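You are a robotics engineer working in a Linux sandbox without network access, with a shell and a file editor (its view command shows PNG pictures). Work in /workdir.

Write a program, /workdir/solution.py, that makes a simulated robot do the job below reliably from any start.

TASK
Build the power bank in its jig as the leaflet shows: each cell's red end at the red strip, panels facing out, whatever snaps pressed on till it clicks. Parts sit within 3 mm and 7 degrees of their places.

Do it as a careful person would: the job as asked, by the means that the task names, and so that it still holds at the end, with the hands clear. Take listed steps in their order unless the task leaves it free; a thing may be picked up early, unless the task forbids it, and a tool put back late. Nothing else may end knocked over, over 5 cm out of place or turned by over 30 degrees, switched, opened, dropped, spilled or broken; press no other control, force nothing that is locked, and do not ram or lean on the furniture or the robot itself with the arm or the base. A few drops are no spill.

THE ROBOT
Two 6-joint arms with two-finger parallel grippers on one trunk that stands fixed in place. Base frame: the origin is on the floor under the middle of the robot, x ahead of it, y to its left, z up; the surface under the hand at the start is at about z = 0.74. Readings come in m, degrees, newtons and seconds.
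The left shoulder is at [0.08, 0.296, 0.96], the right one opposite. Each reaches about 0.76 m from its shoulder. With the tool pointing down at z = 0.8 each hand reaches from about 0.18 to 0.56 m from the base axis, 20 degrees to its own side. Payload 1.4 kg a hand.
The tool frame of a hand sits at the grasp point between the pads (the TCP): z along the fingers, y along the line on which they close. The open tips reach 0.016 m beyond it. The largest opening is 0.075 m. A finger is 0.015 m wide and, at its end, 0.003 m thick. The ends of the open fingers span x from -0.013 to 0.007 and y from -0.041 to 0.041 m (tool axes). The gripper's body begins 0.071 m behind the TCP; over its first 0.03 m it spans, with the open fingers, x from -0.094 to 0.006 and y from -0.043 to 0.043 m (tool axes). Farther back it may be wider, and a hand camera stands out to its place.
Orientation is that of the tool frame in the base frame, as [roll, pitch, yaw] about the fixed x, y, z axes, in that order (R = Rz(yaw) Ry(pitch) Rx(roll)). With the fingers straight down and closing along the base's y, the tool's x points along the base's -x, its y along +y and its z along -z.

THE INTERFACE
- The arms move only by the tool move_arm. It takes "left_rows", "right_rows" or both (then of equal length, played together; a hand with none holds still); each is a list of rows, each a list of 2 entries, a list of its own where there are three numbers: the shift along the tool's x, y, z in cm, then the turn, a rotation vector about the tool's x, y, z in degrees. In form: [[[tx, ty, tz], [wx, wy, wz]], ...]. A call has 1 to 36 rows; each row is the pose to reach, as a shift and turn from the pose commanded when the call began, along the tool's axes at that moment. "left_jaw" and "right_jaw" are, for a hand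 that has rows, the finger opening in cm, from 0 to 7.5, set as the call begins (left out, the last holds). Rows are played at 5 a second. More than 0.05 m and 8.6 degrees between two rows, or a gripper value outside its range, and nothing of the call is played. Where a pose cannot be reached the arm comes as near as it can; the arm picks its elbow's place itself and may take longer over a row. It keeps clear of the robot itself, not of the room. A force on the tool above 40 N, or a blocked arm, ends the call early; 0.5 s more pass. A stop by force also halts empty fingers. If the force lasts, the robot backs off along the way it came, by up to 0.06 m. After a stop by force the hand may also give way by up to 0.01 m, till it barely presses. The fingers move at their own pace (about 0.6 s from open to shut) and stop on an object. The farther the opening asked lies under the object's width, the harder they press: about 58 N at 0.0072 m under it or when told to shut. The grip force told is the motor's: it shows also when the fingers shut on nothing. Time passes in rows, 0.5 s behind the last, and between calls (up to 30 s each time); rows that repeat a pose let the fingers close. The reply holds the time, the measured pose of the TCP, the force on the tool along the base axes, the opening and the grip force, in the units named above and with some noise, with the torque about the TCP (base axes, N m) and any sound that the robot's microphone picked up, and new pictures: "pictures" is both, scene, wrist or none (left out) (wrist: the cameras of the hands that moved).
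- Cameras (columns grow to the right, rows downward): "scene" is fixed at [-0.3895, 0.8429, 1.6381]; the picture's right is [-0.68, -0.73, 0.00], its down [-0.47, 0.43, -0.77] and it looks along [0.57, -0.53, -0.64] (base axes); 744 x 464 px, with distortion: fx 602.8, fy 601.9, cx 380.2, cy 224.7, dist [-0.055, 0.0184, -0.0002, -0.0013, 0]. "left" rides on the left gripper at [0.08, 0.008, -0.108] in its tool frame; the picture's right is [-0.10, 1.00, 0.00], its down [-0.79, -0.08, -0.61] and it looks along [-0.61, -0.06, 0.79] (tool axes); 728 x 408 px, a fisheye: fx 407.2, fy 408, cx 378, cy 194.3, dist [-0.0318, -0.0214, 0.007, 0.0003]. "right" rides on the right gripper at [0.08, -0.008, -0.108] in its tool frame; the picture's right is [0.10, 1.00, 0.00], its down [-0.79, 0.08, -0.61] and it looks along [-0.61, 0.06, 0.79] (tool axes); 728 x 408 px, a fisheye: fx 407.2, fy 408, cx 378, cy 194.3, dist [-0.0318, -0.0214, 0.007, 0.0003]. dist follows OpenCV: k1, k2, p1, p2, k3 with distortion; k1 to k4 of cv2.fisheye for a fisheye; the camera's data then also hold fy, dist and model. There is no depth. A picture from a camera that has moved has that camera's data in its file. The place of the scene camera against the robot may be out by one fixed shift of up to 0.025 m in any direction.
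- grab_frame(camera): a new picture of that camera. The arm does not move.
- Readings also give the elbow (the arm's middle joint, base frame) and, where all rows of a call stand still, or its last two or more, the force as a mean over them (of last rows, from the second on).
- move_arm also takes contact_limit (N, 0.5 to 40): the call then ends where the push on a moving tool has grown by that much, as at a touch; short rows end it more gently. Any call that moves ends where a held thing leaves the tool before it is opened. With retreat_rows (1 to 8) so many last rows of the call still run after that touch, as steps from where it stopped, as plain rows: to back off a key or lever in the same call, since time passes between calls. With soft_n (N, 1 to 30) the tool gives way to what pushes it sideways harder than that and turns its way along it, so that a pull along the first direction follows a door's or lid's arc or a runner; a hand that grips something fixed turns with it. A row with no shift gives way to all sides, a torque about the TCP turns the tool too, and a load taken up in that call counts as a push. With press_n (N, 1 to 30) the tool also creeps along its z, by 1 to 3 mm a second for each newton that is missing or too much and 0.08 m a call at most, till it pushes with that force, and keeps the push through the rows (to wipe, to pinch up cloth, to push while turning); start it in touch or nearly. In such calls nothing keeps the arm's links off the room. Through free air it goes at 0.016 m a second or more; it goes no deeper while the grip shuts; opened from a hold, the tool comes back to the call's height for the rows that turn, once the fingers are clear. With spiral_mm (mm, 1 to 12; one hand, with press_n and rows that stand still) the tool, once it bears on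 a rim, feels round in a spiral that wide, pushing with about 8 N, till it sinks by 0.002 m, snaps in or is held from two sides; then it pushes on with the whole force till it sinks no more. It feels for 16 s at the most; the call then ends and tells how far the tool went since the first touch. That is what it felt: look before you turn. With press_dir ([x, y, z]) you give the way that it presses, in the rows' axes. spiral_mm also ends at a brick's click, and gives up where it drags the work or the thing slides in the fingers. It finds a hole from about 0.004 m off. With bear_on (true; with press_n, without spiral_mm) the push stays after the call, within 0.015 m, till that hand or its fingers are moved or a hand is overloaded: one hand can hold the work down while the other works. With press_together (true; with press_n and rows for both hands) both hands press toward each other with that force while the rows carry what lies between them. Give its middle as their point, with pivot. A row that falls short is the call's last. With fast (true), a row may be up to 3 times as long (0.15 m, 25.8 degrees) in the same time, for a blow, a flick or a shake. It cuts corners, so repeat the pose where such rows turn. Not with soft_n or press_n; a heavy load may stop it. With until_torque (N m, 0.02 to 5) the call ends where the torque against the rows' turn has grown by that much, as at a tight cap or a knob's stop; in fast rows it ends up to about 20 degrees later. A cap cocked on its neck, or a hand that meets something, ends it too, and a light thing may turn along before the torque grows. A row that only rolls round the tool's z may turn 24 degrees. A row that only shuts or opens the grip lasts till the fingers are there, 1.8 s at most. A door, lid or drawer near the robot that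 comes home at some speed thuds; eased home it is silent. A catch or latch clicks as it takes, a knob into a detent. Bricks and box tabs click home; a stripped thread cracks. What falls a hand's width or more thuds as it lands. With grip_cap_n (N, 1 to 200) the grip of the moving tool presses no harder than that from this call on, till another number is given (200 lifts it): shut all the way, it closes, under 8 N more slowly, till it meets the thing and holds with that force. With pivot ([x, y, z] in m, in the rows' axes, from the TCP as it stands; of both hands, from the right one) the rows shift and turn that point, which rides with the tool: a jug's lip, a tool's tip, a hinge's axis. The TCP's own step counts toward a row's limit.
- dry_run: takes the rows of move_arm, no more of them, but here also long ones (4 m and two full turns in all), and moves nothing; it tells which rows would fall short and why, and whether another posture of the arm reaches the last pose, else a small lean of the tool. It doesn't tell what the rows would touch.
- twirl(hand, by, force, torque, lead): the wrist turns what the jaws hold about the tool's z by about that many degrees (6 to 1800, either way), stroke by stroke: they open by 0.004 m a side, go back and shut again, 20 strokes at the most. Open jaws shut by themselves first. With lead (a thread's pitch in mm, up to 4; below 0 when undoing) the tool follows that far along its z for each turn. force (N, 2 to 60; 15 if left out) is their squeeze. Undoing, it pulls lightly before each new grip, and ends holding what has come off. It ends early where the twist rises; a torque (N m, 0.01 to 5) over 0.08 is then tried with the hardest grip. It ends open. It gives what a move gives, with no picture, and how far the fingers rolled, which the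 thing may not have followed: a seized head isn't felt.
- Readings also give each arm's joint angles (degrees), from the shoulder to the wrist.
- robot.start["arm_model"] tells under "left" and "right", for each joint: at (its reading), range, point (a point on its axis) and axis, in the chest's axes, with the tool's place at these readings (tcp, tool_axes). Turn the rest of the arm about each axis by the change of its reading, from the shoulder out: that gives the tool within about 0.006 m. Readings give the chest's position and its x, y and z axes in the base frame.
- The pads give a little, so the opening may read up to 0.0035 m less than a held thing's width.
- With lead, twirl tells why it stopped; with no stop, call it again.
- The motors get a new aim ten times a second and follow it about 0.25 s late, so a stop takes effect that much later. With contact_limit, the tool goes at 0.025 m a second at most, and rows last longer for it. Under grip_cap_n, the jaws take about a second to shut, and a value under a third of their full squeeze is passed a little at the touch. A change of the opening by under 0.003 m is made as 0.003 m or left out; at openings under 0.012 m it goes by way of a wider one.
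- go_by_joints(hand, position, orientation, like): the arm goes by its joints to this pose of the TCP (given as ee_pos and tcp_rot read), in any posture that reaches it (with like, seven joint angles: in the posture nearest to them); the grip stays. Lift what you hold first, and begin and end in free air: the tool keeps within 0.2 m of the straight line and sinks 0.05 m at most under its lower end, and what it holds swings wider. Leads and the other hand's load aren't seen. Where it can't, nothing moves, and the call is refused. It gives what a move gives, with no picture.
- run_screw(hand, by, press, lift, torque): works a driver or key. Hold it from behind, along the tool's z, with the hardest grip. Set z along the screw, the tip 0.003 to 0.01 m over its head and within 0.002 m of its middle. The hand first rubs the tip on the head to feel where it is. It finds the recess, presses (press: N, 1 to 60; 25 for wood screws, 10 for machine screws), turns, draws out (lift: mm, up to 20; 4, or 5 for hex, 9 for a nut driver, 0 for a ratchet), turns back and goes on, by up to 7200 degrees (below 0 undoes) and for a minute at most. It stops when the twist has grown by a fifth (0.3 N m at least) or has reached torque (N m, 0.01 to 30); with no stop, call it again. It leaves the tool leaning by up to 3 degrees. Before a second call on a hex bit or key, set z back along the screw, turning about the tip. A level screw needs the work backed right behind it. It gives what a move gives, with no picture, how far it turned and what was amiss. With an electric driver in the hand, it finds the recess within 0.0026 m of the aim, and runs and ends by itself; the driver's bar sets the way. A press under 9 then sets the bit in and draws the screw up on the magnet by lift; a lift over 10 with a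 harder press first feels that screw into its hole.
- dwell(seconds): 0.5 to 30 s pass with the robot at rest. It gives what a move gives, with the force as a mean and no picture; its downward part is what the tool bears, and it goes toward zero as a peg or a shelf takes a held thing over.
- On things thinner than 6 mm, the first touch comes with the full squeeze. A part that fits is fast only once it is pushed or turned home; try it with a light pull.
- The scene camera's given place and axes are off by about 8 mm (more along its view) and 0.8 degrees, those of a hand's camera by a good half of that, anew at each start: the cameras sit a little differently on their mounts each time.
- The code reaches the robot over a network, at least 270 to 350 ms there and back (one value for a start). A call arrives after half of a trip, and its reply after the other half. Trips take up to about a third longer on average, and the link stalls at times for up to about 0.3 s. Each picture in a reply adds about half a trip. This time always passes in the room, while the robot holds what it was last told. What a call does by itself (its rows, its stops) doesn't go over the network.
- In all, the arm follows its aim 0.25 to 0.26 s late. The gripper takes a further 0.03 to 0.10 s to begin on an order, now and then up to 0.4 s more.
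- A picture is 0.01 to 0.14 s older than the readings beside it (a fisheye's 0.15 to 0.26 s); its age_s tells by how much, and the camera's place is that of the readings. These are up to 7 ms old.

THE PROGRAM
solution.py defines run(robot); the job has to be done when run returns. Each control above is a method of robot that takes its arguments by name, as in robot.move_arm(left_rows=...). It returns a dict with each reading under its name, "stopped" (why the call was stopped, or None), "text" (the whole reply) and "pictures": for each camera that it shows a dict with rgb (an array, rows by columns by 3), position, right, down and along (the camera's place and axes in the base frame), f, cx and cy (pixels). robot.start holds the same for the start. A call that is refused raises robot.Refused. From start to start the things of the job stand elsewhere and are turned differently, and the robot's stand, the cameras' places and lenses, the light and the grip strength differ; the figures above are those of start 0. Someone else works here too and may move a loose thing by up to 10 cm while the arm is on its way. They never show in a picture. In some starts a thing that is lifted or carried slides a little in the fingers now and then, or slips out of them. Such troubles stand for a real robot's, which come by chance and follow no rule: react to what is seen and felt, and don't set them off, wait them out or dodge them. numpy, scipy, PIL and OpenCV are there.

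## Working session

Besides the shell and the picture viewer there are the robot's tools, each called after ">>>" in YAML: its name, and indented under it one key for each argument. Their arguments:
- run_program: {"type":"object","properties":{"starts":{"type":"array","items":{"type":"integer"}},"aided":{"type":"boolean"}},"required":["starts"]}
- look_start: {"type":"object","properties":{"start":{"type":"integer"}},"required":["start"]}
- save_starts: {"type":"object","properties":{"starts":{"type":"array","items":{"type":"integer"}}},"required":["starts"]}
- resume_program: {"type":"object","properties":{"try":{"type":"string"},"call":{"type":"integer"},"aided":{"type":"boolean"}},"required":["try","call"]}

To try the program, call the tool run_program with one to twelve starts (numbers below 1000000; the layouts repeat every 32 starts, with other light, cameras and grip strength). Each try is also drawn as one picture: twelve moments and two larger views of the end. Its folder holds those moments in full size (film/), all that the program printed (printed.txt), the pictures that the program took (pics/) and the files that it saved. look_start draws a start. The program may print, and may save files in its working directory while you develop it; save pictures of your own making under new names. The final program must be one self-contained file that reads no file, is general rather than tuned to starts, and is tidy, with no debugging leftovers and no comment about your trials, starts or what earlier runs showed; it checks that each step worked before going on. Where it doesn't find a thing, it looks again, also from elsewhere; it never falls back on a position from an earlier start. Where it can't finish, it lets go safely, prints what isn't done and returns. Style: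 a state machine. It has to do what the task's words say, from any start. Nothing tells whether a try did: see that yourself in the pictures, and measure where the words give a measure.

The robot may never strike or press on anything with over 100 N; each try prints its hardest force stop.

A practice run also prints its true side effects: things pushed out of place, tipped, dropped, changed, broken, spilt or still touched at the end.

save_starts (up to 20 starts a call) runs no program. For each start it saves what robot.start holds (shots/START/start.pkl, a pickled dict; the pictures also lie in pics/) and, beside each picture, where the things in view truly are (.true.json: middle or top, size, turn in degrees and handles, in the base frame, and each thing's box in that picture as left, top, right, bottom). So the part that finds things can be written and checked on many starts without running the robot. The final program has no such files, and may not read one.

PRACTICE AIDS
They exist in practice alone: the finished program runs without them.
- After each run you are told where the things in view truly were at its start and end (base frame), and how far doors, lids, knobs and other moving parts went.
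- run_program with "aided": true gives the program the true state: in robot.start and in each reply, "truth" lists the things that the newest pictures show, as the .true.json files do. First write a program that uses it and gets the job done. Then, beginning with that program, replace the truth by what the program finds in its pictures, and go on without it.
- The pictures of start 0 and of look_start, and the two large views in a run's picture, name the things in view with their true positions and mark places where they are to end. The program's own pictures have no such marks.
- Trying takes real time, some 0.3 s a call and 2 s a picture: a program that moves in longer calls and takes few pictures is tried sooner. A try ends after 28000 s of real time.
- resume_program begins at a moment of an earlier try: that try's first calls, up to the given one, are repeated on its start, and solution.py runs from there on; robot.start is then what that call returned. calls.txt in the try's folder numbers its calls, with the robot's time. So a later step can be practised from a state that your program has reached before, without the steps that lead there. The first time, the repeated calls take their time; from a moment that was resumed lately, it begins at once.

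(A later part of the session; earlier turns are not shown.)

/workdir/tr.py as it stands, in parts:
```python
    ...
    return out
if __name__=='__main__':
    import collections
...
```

View /workdir/v/a.png

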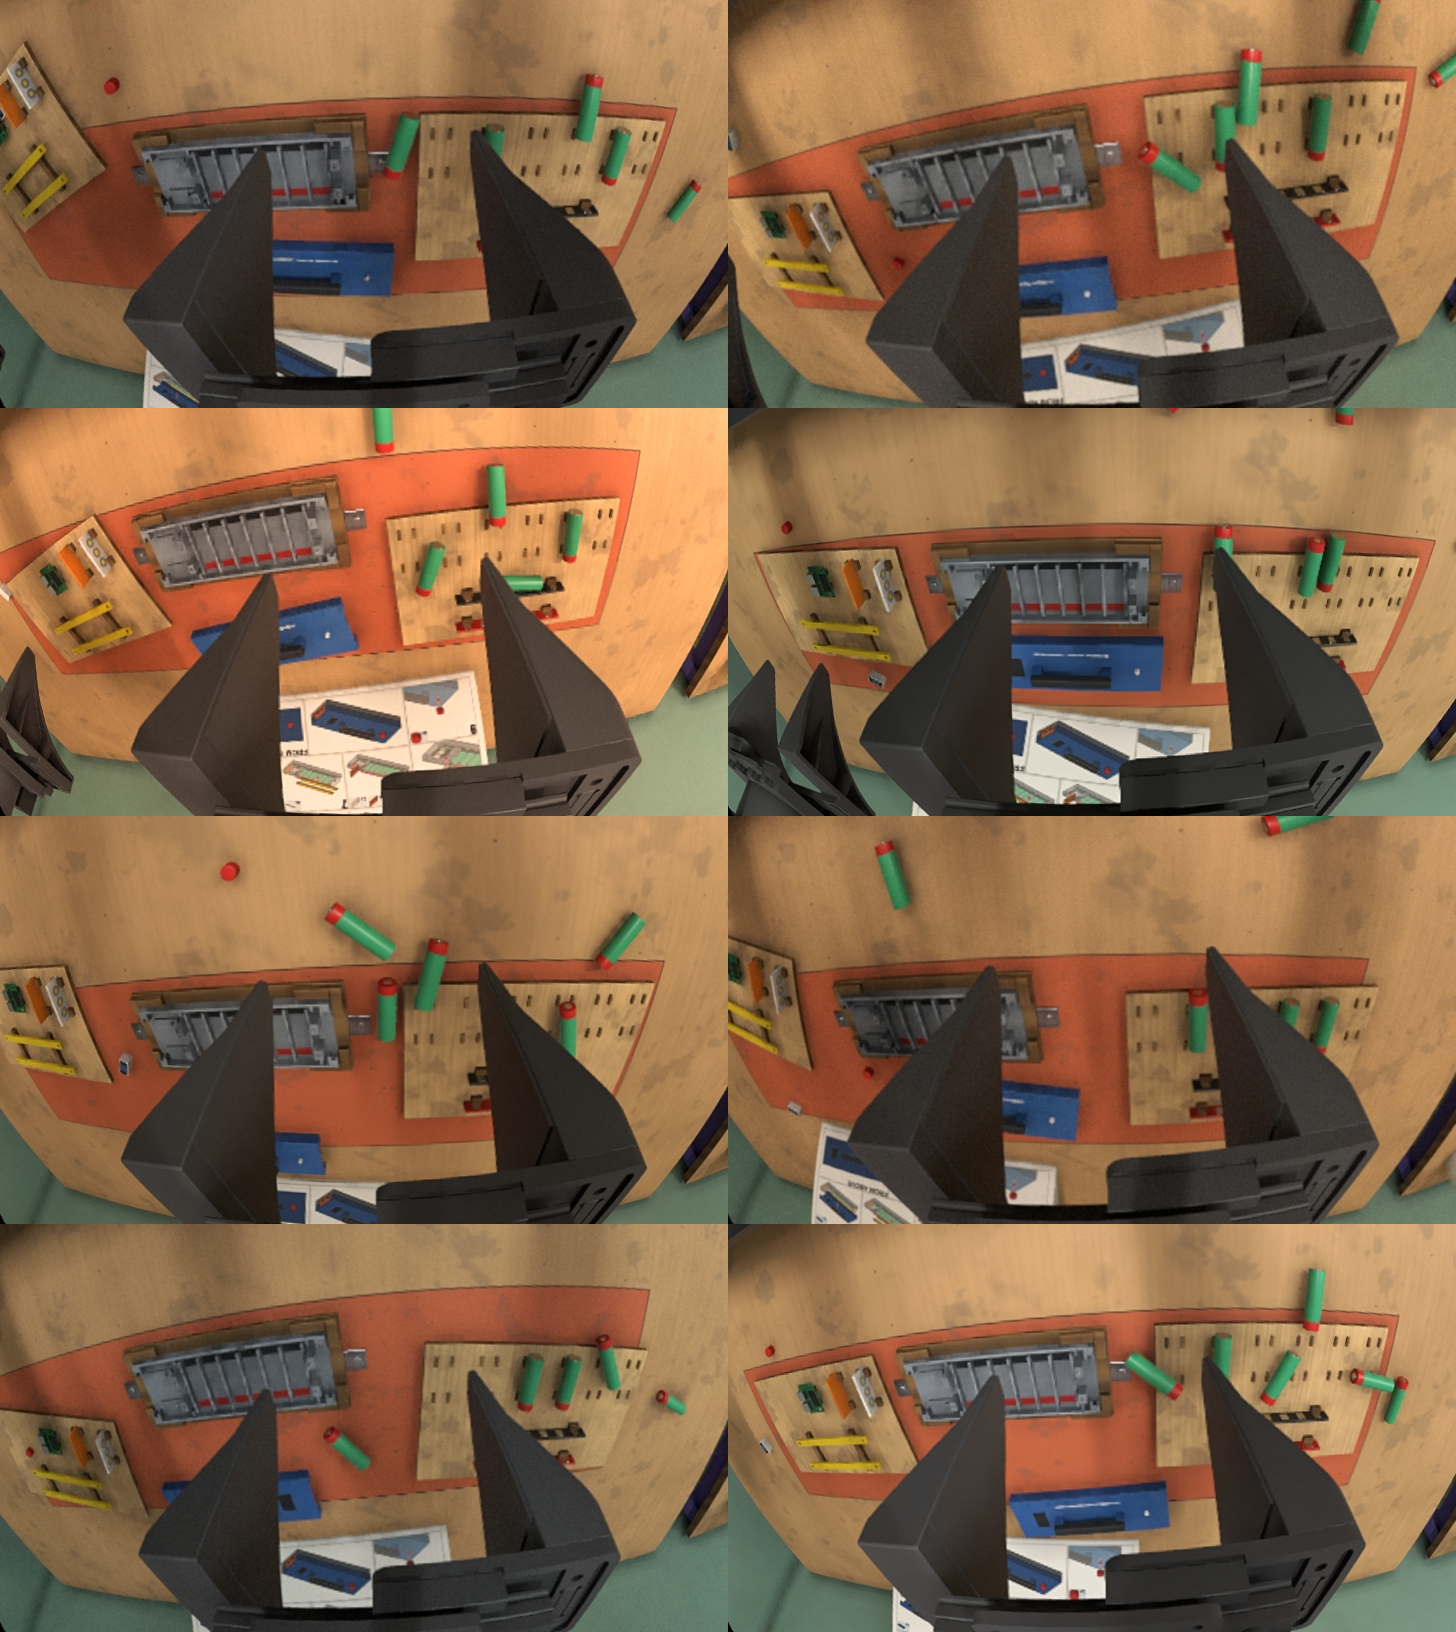

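```bash
cd /workdir; mkdir -p ex; cat > ex/base.py <<'E'
import numpy as np, cv2, pickle, time
from scipy.spatial.transform import Rotation as Rot
np.set_printoptions(precision=4, suppress=True, linewidth=160)
def Rz(d): return Rot.from_euler('z',d,degrees=True).as_matrix()
def Ry(d): return Rot.from_euler('y',d,degrees=True).as_matrix()
def Rx(d): return Rot.from_euler('x',d,degrees=True).as_matrix()
DOWN=np.diag([-1.,1,-1])
class Ex:
    def __init__(s,robot):
        s.r=robot; s.last=robot.start; s.log=[robot.start]
    def pose(s,h):
        return np.array(s.last[h+'_ee_pos']), Rot.from_euler('xyz',s.last[h+'_tcp_rot'],degrees=True).as_matrix()
    def call(s,name,tag='',**k):
        r=getattr(s.r,name)(**k)
        r['tag']=tag; r['args']=(name,k)
        s.log.append(r)
        if 'left_ee_pos' in r: s.last=r
        return r
    def go(s,h,p,R,tag='',hold=1,step=0.03,**k):
        p0,R0=s.pose(h)
        d=R0.T@(np.array(p)-p0); w=Rot.from_matrix(R0.T@R).as_rotvec(degrees=True)
        n=int(max(1,np.ceil(np.linalg.norm(d)/step),np.ceil(np.linalg.norm(w)/8)))
        rows=[[(d*100*i/n).tolist(),(w*i/n).tolist()] for i in range(1,n+1)]
        rows+= [rows[-1]]*hold
        r=s.call('move_arm',tag,**{h+'_rows':rows},**k)
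        p1,R1=s.pose(h)
        print(tag,h,'t',r['t'],'at',p1,'err mm',(p1-p)*1e3,'rot',Rot.from_matrix(R1@R.T).as_rotvec(degrees=True).round(1),'F',r[h+'_contact_force'],'w',r[h+'_width'],r['stopped'])
        return r
    def shot(s,h,tag=''):
        r=s.call('grab_frame',tag,camera=h)
        return r
    def save(s,name='log.pkl'):
        pickle.dump(s.log,open(name,'wb'))
E
cat > ex/e1.py <<'E'
def run(robot):
    e=Ex(robot)
    print(robot.start.get('truth'))
    t0=time.time()
    e.go('right',[0.28,-0.35,0.96],DOWN)
    for i,(p,R) in enumerate([([0.52,0.04,0.98],Ry(-35)@DOWN),([0.57,0.12,0.95],Ry(-45)@DOWN),([0.57,-0.04,0.95],Ry(-45)@DOWN),([0.57,0.04,0.88],Ry(-40)@DOWN),
        ([0.46,0.04,0.86],DOWN),([0.46,0.04,0.81],DOWN),([0.47,0.10,0.81],DOWN),([0.47,-0.03,0.81],DOWN),([0.42,0.04,0.82],Rz(-70)@DOWN),([0.42,0.04,0.82],DOWN),([0.42,0.04,0.82],Rz(70)@DOWN),([0.42,0.04,0.84],DOWN),([0.58,0.04,0.84],DOWN),([0.55,0.3,0.82],DOWN)]):
        r=e.go('left',p,R,f'v{i}',hold=3,pictures='wrist')
        print(time.time()-t0)
    print(r['text']); print(r.keys())
    e.go('left',[0.3,0.35,0.95],DOWN)
    for i,(p,R) in enumerate([([0.45,-0.22,0.82],DOWN),([0.45,-0.31,0.81],DOWN),([0.55,-0.31,0.81],DOWN),([0.62,-0.31,0.80],DOWN),([0.36,-0.36,0.79],DOWN),([0.41,-0.24,0.82],Rz(80)@DOWN),([0.41,-0.24,0.82],DOWN),([0.41,-0.26,0.82],Rz(-80)@DOWN)]):
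        r=e.go('right',p,R,f'r{i}',hold=3,pictures='wrist')
    r=e.shot('right'); print(r.keys(),r['text'])
    e.save()
E
cat ex/base.py ex/e1.py > solution.py
```

```text
(no output)
```

>>> run_program:
  starts: [18]
  aided: true

```text
start 18: the program ran to its end; ended at 67 s after 25 calls; force stops 0; side effects: none; picture: runs/004_start18/film.png
truly, at the start (base frame, m): black contact strip middle [0.495, 0.296, 0.757], turned -89.0 degrees; red contact strip middle [0.541, 0.297, 0.757], turned -89.0 degrees; white lamp panel middle [0.409, -0.201, 0.76], turned -93.0 degrees; orange port panel middle [0.406, -0.251, 0.76], turned -93.0 degrees; green circuit board middle [0.403, -0.316, 0.761], turned -93.0 degrees; green cell middle [0.34, 0.537, 0.749], turned -152.0 degrees; green cell middle [0.205, 0.276, 0.749], turned -83.0 degrees; green cell middle [0.384, 0.293, 0.757], turned -90.0 degrees; green cell middle [0.39, 0.269, 0.758], turned 91.0 degrees; green cell middle [0.215, 0.134, 0.749], turned -133.0 degrees; green cell middle [0.383, 0.17, 0.757], turned 100.0 degrees; charge display middle [0.593, -0.309, 0.747], turned 149.0 degrees; yellow cell bar middle [0.477, -0.325, 0.758], turned -93.0 degrees; yellow cell bar middle [0.525, -0.327, 0.758], turned -93.0 degrees; power bank lid middle [0.538, 0.01, 0.762], turned -90.0 degrees; red lamp button middle [0.323, -0.359, 0.745], turned -1.0 degrees
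truly, at the end (base frame, m): black contact strip middle [0.495, 0.296, 0.757], turned -89.0 degrees; red contact strip middle [0.541, 0.297, 0.757], turned -89.0 degrees; white lamp panel middle [0.409, -0.201, 0.76], turned -93.0 degrees; orange port panel middle [0.406, -0.251, 0.76], turned -93.0 degrees; green circuit board middle [0.403, -0.316, 0.761], turned -93.0 degrees; green cell middle [0.34, 0.537, 0.749], turned -152.0 degrees; green cell middle [0.205, 0.276, 0.749], turned -83.0 degrees; green cell middle [0.384, 0.293, 0.757], turned -90.0 degrees; green cell middle [0.39, 0.269, 0.758], turned 91.0 degrees; green cell middle [0.215, 0.134, 0.749], turned -133.0 degrees; green cell middle [0.383, 0.17, 0.757], turned 100.0 degrees; charge display middle [0.593, -0.309, 0.747], turned 149.0 degrees; yellow cell bar middle [0.477, -0.325, 0.758], turned -93.0 degrees; yellow cell bar middle [0.525, -0.327, 0.758], turned -93.0 degrees; power bank lid middle [0.538, 0.01, 0.762], turned -90.0 degrees; red lamp button middle [0.323, -0.359, 0.745], turned -1.0 degrees
ontact_force: [-1.8, 0.2, 0.7]
left_ft_torque: [-0.01, -0.09, 0.04]
left_width: 0.075
left_gripper_force: 0.0
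left_joint angles: [2.9, 76.4, 0.0, 16.3, 84.8, 90.0, 2.8]
left_elbow: [0.3359, 0.286, 1.022]
left hand out of reach, approached as far as the arm can: row 10 (row 10: joint 4 at its end (1 is at the shoulder); short by 0.028 m and 0.0 degrees)
right_ee_pos: [0.2788, -0.3492, 0.9596]
right_tcp_rot: [-179.9, -0.5, 179.8]
right_contact_force: [-0.3, -0.7, -0.1]
right_ft_torque: [-0.04, 0.02, -0.05]
right_width: 0.075
right_gripper_force: 0.1
right_joint angles: [-10.5, -0.4, 0.0, 109.7, 71.1, 90.2, -10.3]
right_elbow: [0.0779, -0.3031, 1.2238]
left joints allow a turn about the tool's z of: [20.0, -10.0]
chest position: [-0.0001, -0.0, 0.9603]
chest axes: [[1.0, 0.0, 0.0], [0.0, 1.0, 0.0], [0.0, 0.0, 1.0]]
dict_keys(['stopped', 'text', 't', 'left_ee_pos', 'left_tcp_rot', 'left_contact_force', 'left_ft_torque', 'left_width', 'left_gripper_force', 'left_joint angles', 'left_elbow', 'left hand out of reach, approached as far as the arm can', 'right_ee_pos', 'right_tcp_rot', 'right_contact_force', 'right_ft_torque', 'right_width', 'right_gripper_force', 'right_joint angles', 'right_elbow', "left joints allow a turn about the tool's z of", 'chest position', 'chest axes', 'truth', 'pictures', 'tag', 'args'])
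 left t 43.2 at [0.3    0.3505 0.9497] err mm [ 0.   0.5 -0.3] rot [-0.4  1.6 -0.4] F [-2.6, -1.0, -1.2] w 0.075 None
r0 right t 46.4 at [ 0.4519 -0.2196  0.8239] err mm [1.9 0.4 3.9] rot [ 0.4 -1.   0.1] F [-2.0, -0.7, 0.3] w 0.075 None
r1 right t 48.8 at [ 0.4497 -0.3087  0.8099] err mm [-0.3  1.3 -0.1] rot [-0.2  0.1 -0.1] F [0.2, 0.7, 0.5] w 0.075 None
r2 right t 50.6 at [ 0.5472 -0.3089  0.8097] err mm [-2.8  1.1 -0.3] rot [-0.2 -1.  -0. ] F [-6.3, -0.4, 0.6] w 0.075 None
r3 right t 51.8 at [ 0.5461 -0.3095  0.81  ] err mm [-73.9   0.5  10. ] rot [-0.2 -0.8 -0.1] F [-5.1, -0.4, 0.2] w 0.075 None
r4 right t 54.8 at [ 0.3545 -0.3638  0.7901] err mm [-5.5 -3.8  0.1] rot [0.1 1.9 0.1] F [1.0, 0.1, -1.4] w 0.075 None
r5 right t 58.4 at [ 0.4107 -0.2394  0.8236] err mm [0.7 0.6 3.6] rot [ 0.2 -1.  -0.2] F [-1.1, 0.0, 0.5] w 0.075 None
r6 right t 62.0 at [ 0.4118 -0.2387  0.8203] err mm [1.8 1.3 0.3] rot [-0.3 -0.1  0.7] F [-0.2, 0.0, -0.3] w 0.075 None
r7 right t 65.8 at [ 0.4078 -0.2592  0.8173] err mm [-2.2  0.8 -2.7] rot [-0.1  0.9  0. ] F [1.6, 0.6, -0.1] w 0.075 None
dict_keys(['stopped', 'text', 'taken', 'truth', 'pictures', 'tag', 'args']) taken
```

```bash
cd /workdir; ls runs/004_start18 runs/004_start18/pics; head -c 6000 runs/004_start18/printed.txt | cut -c1-600; cat runs/004_start18/calls.txt | cut -c1-200 | head -5
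```

```text
runs/004_start18:
calls.txt
film
film.png
log.pkl
pics
printed.txt
solution.py

runs/004_start18/pics:
000_left.json
000_left.png
000_right.json
000_right.png
000_scene.json
000_scene.png
002_left.json
002_left.png
004_left.json
004_left.png
005_left.json
005_left.png
007_left.json
007_left.png
008_left.json
008_left.png
010_left.json
010_left.png
011_left.json
011_left.png
012_left.json
012_left.png
014_left.json
014_left.png
015_left.json
015_left.png
017_left.json
017_left.png
018_left.json
018_left.png
020_left.json
020_left.png
021_left.json
021_left.png
024_right.json
024_right.png
025_right.json
025_right.png
027_right.json
027_right.png
028_right.json
028_right.png
029_right.json
029_right.png
031_right.json
031_right.png
032_right.json
032_right.png
034_right.json
034_right.png
035_right.json
035_right.png
[{'name': 'black contact strip', 'centre': [0.495, 0.296, 0.757], 'size': [0.14, 0.004, 0.018], 'yaw': -89.0, 'tilt': 0, 'foot_top_z': [0.748, 0.766]}, {'name': 'red contact strip', 'centre': [0.541, 0.297, 0.757], 'size': [0.14, 0.004, 0.018], 'yaw': -89.0, 'tilt': 0, 'foot_top_z': [0.748, 0.766]}, {'name': 'white lamp panel', 'centre': [0.409, -0.201, 0.76], 'size': [0.004, 0.06, 0.025], 'yaw': -93.0, 'tilt': 0, 'foot_top_z': [0.748, 0.773]}, {'name': 'orange port panel', 'centre': [0.406, -0.251, 0.76], 'size': [0.004, 0.06, 0.025], 'yaw': -93.0, 'tilt': 0, 'foot_top_z': [0.748, 0.773]}, {'
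 right t 2.3 at [ 0.2792 -0.3491  0.9598] err mm [-0.8  0.9 -0.2] rot [-0.1  0.5 -0.2] F [1.4, 0.8, 0.4] w 0.075 None
v0 left t 5.5 at [0.5165 0.0407 0.9816] err mm [-3.5  0.7  1.6] rot [ 0.   0.3 -0.2] F [-2.1, 0.4, -1.1] w 0.075 None
5.104651689529419
v1 left t 7.9 at [0.572  0.1198 0.9462] err mm [ 2.  -0.2 -3.8] rot [0.3 0.3 0.4] F [1.2, 0.0, 0.0] w 0.075 None
8.380170822143555
v2 left t 10.7 at [ 0.5683 -0.0385  0.941 ] err mm [-1.7  1.5 -9. ] rot [ 0.8  0.8 -0.4] F [5.1, -4.1, 0.6] w 0.075 None
11.799764156341553
v3 left t 13.1 at [0.5684 0.0412 0.8785] err mm [-1.6  1.2 -1.5] rot [-0.2 -0.4  0.5] F [-5.7, 3.6, -1.5] w 0.075 None
14.913810968399048
v4 left t 15.9 at [0.4628 0.0376 0.8718] err mm [ 2.8 -2.4 11.8] rot [-0.8 -1.5 -0.7] F [3.9, -2.2, 0.5] w 0.075 None
17.87171959877014
v5 left t 18.2 at [0.4628 0.038  0.8146] err mm [ 2.8 -2.   4.6] rot [-0.2 -0.2 -0. ] F [-8.3, 6.1, -0.1] w 0.075 None
20.86867046356201
v6 left t 20.4 at [0.4703 0.1006 0.8037] err mm [ 0.3  0.6 -6.3] rot [0.3 0.7 0.6] F [2.8, -1.8, 0.1] w 0.075 None
23.45765447616577
v7 left t 22.0 at [0.4638 0.0332 0.8032] err mm [-6.2 63.2 -6.8] rot [ 0.9  1.6 -0. ] F [3.3, -1.7, -1.4] w 0.075 None
25.985530853271484
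v8 left t 25.4 at [0.4195 0.0412 0.817 ] err mm [-0.5  1.2 -3. ] rot [-0.1 -0.1  0.4] F [-1.7, 0.4, -0.8] w 0.075 None
29.541396141052246
v9 left t 28.8 at [0.4226 0.0356 0.8226] err mm [ 2.6 -4.4  2.6] rot [-0.6 -0.5 -0.6] F [2.0, -1.2, 0.4] w 0.075 None
32.85878252983093
v10 left t 32.2 at [0.4202 0.0405 0.8205] err mm [0.2 0.5 0.5] rot [-0.  -0.3 -0.2] F [3.0, -1.0, 0.1] w 0.075 None
37.490492820739746
v11 left t 35.6 at [0.4232 0.039  0.846 ] err mm [ 3.2 -1.   6. ] rot [-0.5 -0.7  0.8] F [-1.1, 1.5, -0.6] w 0.075 None
40.81814241409302
v12 left t 37.0 at [0.4659 0.0404 0.84  ] err mm [-114.1    0.4    0. ] rot [0.3 0.4 0.6] F [-1.7, 1.7, 0.2] w 0.075 None
43.149523973464966
v13 left t 40.0 at [0.5499 0.2731 0.8283] err mm [ -0.1 -26.9   8.3] rot [-0.1 -2.4 -0.1] F [-1.8, 0.2, 0.7] w 0.075 None
46.71159791946411
t: 40.0
left_ee_pos: [0.5499, 0.2731, 0.8283]
left_tcp_rot: [-179.9, 2.4, 179.9]
left_contact_force: [-1.8, 0.2, 0.7]
left_ft_torque: [-0.01, -0.09, 0.04]
left_width: 0.075
left_gripper_force: 0.0
left_joint angles: [2.9, 76.4, 0.0, 16.3, 84.8, 90.0, 2.8]
left_elbow: [0.3359, 0.286, 1.022]
left hand out of reach, approached as far as the arm can: row 10 (row 10: joint 4 at its end (1 is at the shoulder); short by 0.028 m and 0.0 degrees)
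right_ee_pos: [0.2788, -0.3492, 0.9596]
right_tcp_rot: [-179.9, -0.5, 179.8]
right_contact_force: [-0.3, -0.7, -0.1]
right_ft_torque: [-0.04, 0.02, -0.05]
right_width: 0.075
right_gripper_force: 0.1
right_joint angles: [-10.5, -0.4, 0.0, 109.7, 71.1, 90.2, -10.3]
right_elbow: [0.0779, -0.3031, 1.2238]
left joints allow a turn about the tool's z of: [20.0, -10.0]
chest position: [-0.0001, -0.0, 0.9603]
chest axes: [[1.0, 0.0, 0.0], [0.0, 1.0, 0.0], [0.0, 0.0, 1.0]]
dict_keys(['stopped', 'text', 't', 'left_ee_pos', 'left_tcp_rot', 'left_contact_force', 'left_ft_torque', 'left_width', 'left_gripper_force', 'left_joint angles', 'left_elbow', 'left hand out of reach, approached as far as the arm can', 'right_ee_pos', 'right_tcp_rot', 'right_contact_force', 'right_ft_torque', 'right_width', 'right_gripper_force', 'right_joint angles', 'right_elbow', "left joints allow a turn about the tool's z of", 'chest position', 'chest axes', 'truth', 'pictures', 'tag', 'args'])
 left t 43.2 at [0.3    0.3505 0.9497] err mm [ 0.   0.5 -0.3] rot [-0.4  1.6 -0.4] F [-2.6, -1.0, -1.2] w 0.075 None
r0 right t 46.4 at [ 0.4519 -0.2196  0.8239] err mm [1.9 0.4 3.9] rot [ 0.4 -1.   0.1] F [-
1 2.3 s move_arm
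2 5.5 s move_arm
3 7.9 s move_arm
4 10.7 s move_arm
5 13.1 s move_arm
```

```bash
cd /workdir; cat > mont.py <<'E'
import sys,cv2,numpy as np
def mont(ims,out,cols=2,scale=1,labels=None):
    ims=[cv2.resize(i,None,fx=scale,fy=scale,interpolation=cv2.INTER_CUBIC) if scale!=1 else i.copy() for i in ims]
    H=max(i.shape[0] for i in ims); W=max(i.shape[1] for i in ims)
    rows=(len(ims)+cols-1)//cols
    o=np.zeros((rows*H,cols*W,3),np.uint8)
    for k,i in enumerate(ims):
        if labels: cv2.putText(i,str(labels[k]),(3,14),0,0.5,(0,255,255),1)
        o[k//cols*H:k//cols*H+i.shape[0],k%cols*W:k%cols*W+i.shape[1]]=i
    cv2.imwrite(out,o)
if __name__=='__main__':
    d=sys.argv[1]; 
    mont([cv2.imread(f'{d}/pics/{n}.png') for n in sys.argv[2:]],'/workdir/v/a.png',labels=sys.argv[2:])
E
python3 -c "
from mont import *
ims=[cv2.rotate(cv2.imread(f'runs/004_start18/pics/{n}_left.png'),cv2.ROTATE_180) for n in ['002','004','005','007']]
mont(ims,'v/a.png',2,1.3)"
```

```text
(no output)
```

View /workdir/v/a.png

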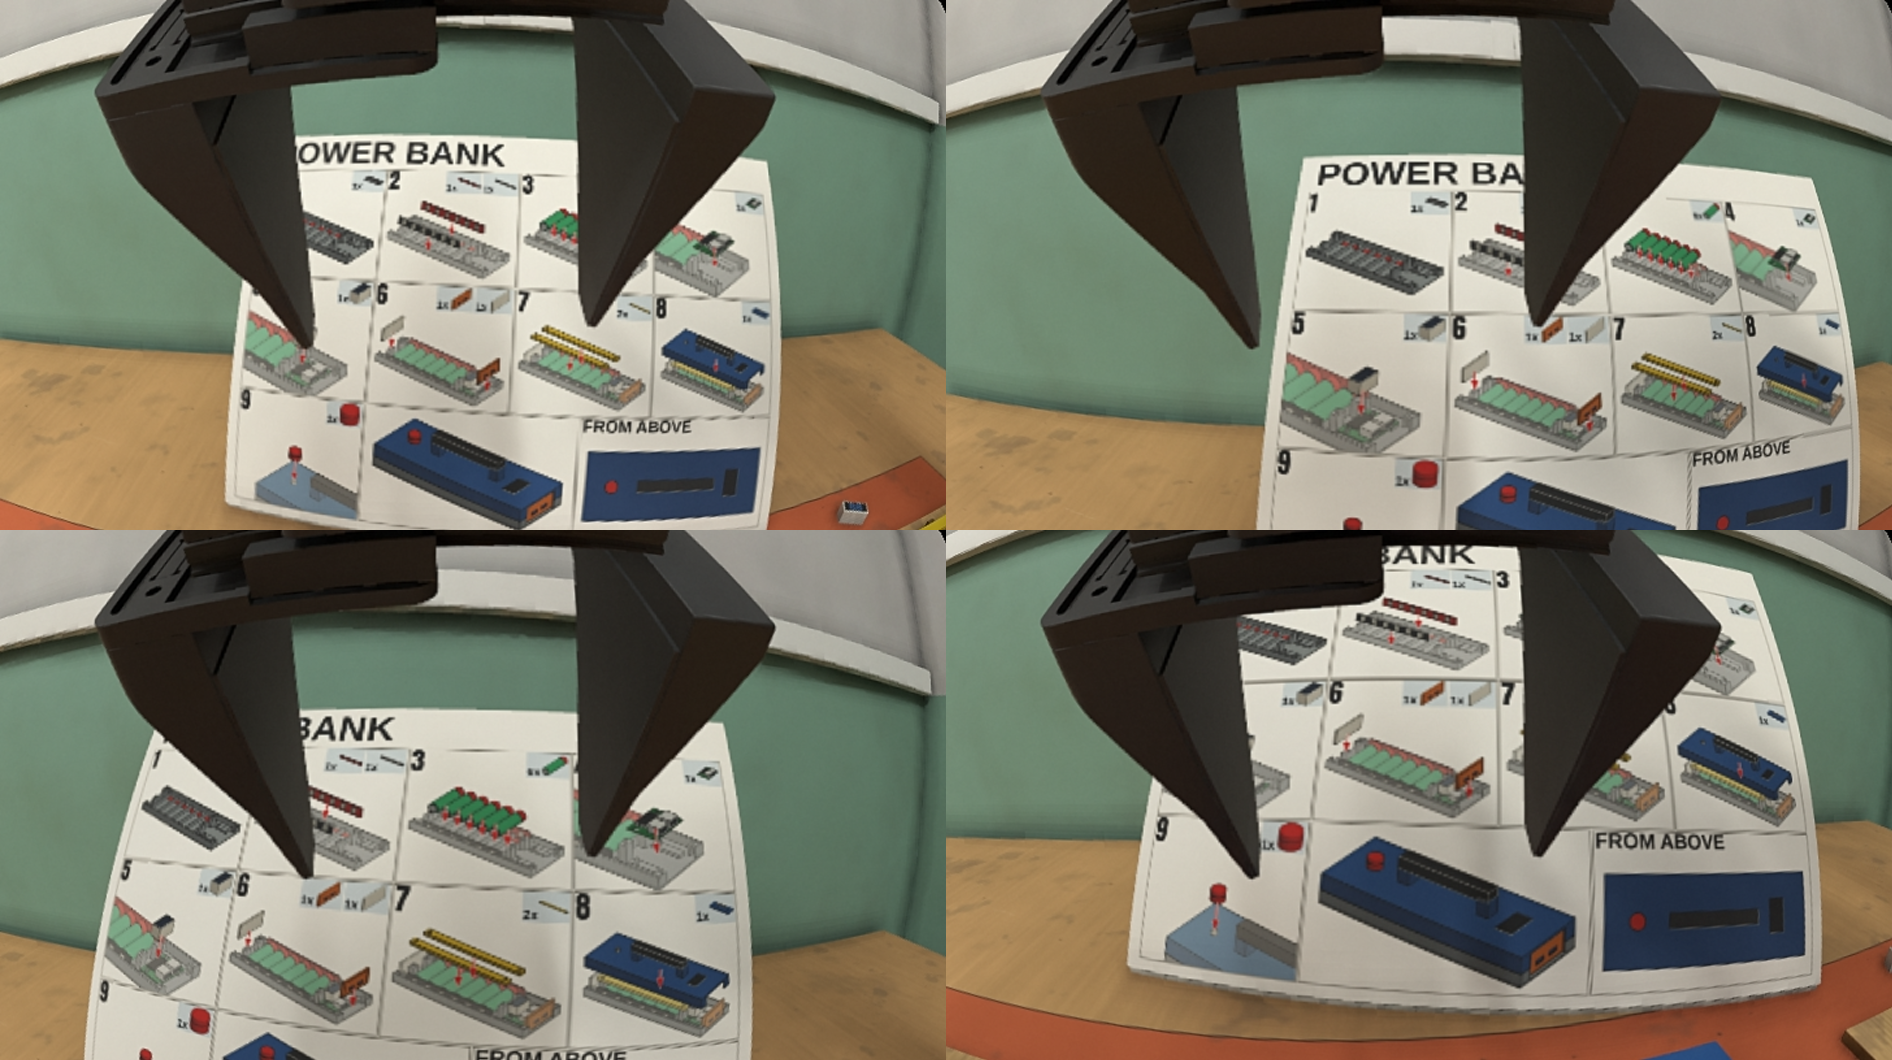

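```bash
cd /workdir; python3 -c "
from mont import *
ims=[cv2.rotate(cv2.imread(f'runs/004_start18/pics/{n}_left.png'),cv2.ROTATE_180) for n in ['008','010','011','012','014','017']]
mont(ims,'v/a.png',2,1.35)
ims=[cv2.rotate(cv2.imread(f'runs/004_start18/pics/{n}_right.png'),cv2.ROTATE_180) for n in ['024','025','027','029','031','034']]
mont(ims,'v/b.png',2,1.35)"
```

```text
(no output)
```

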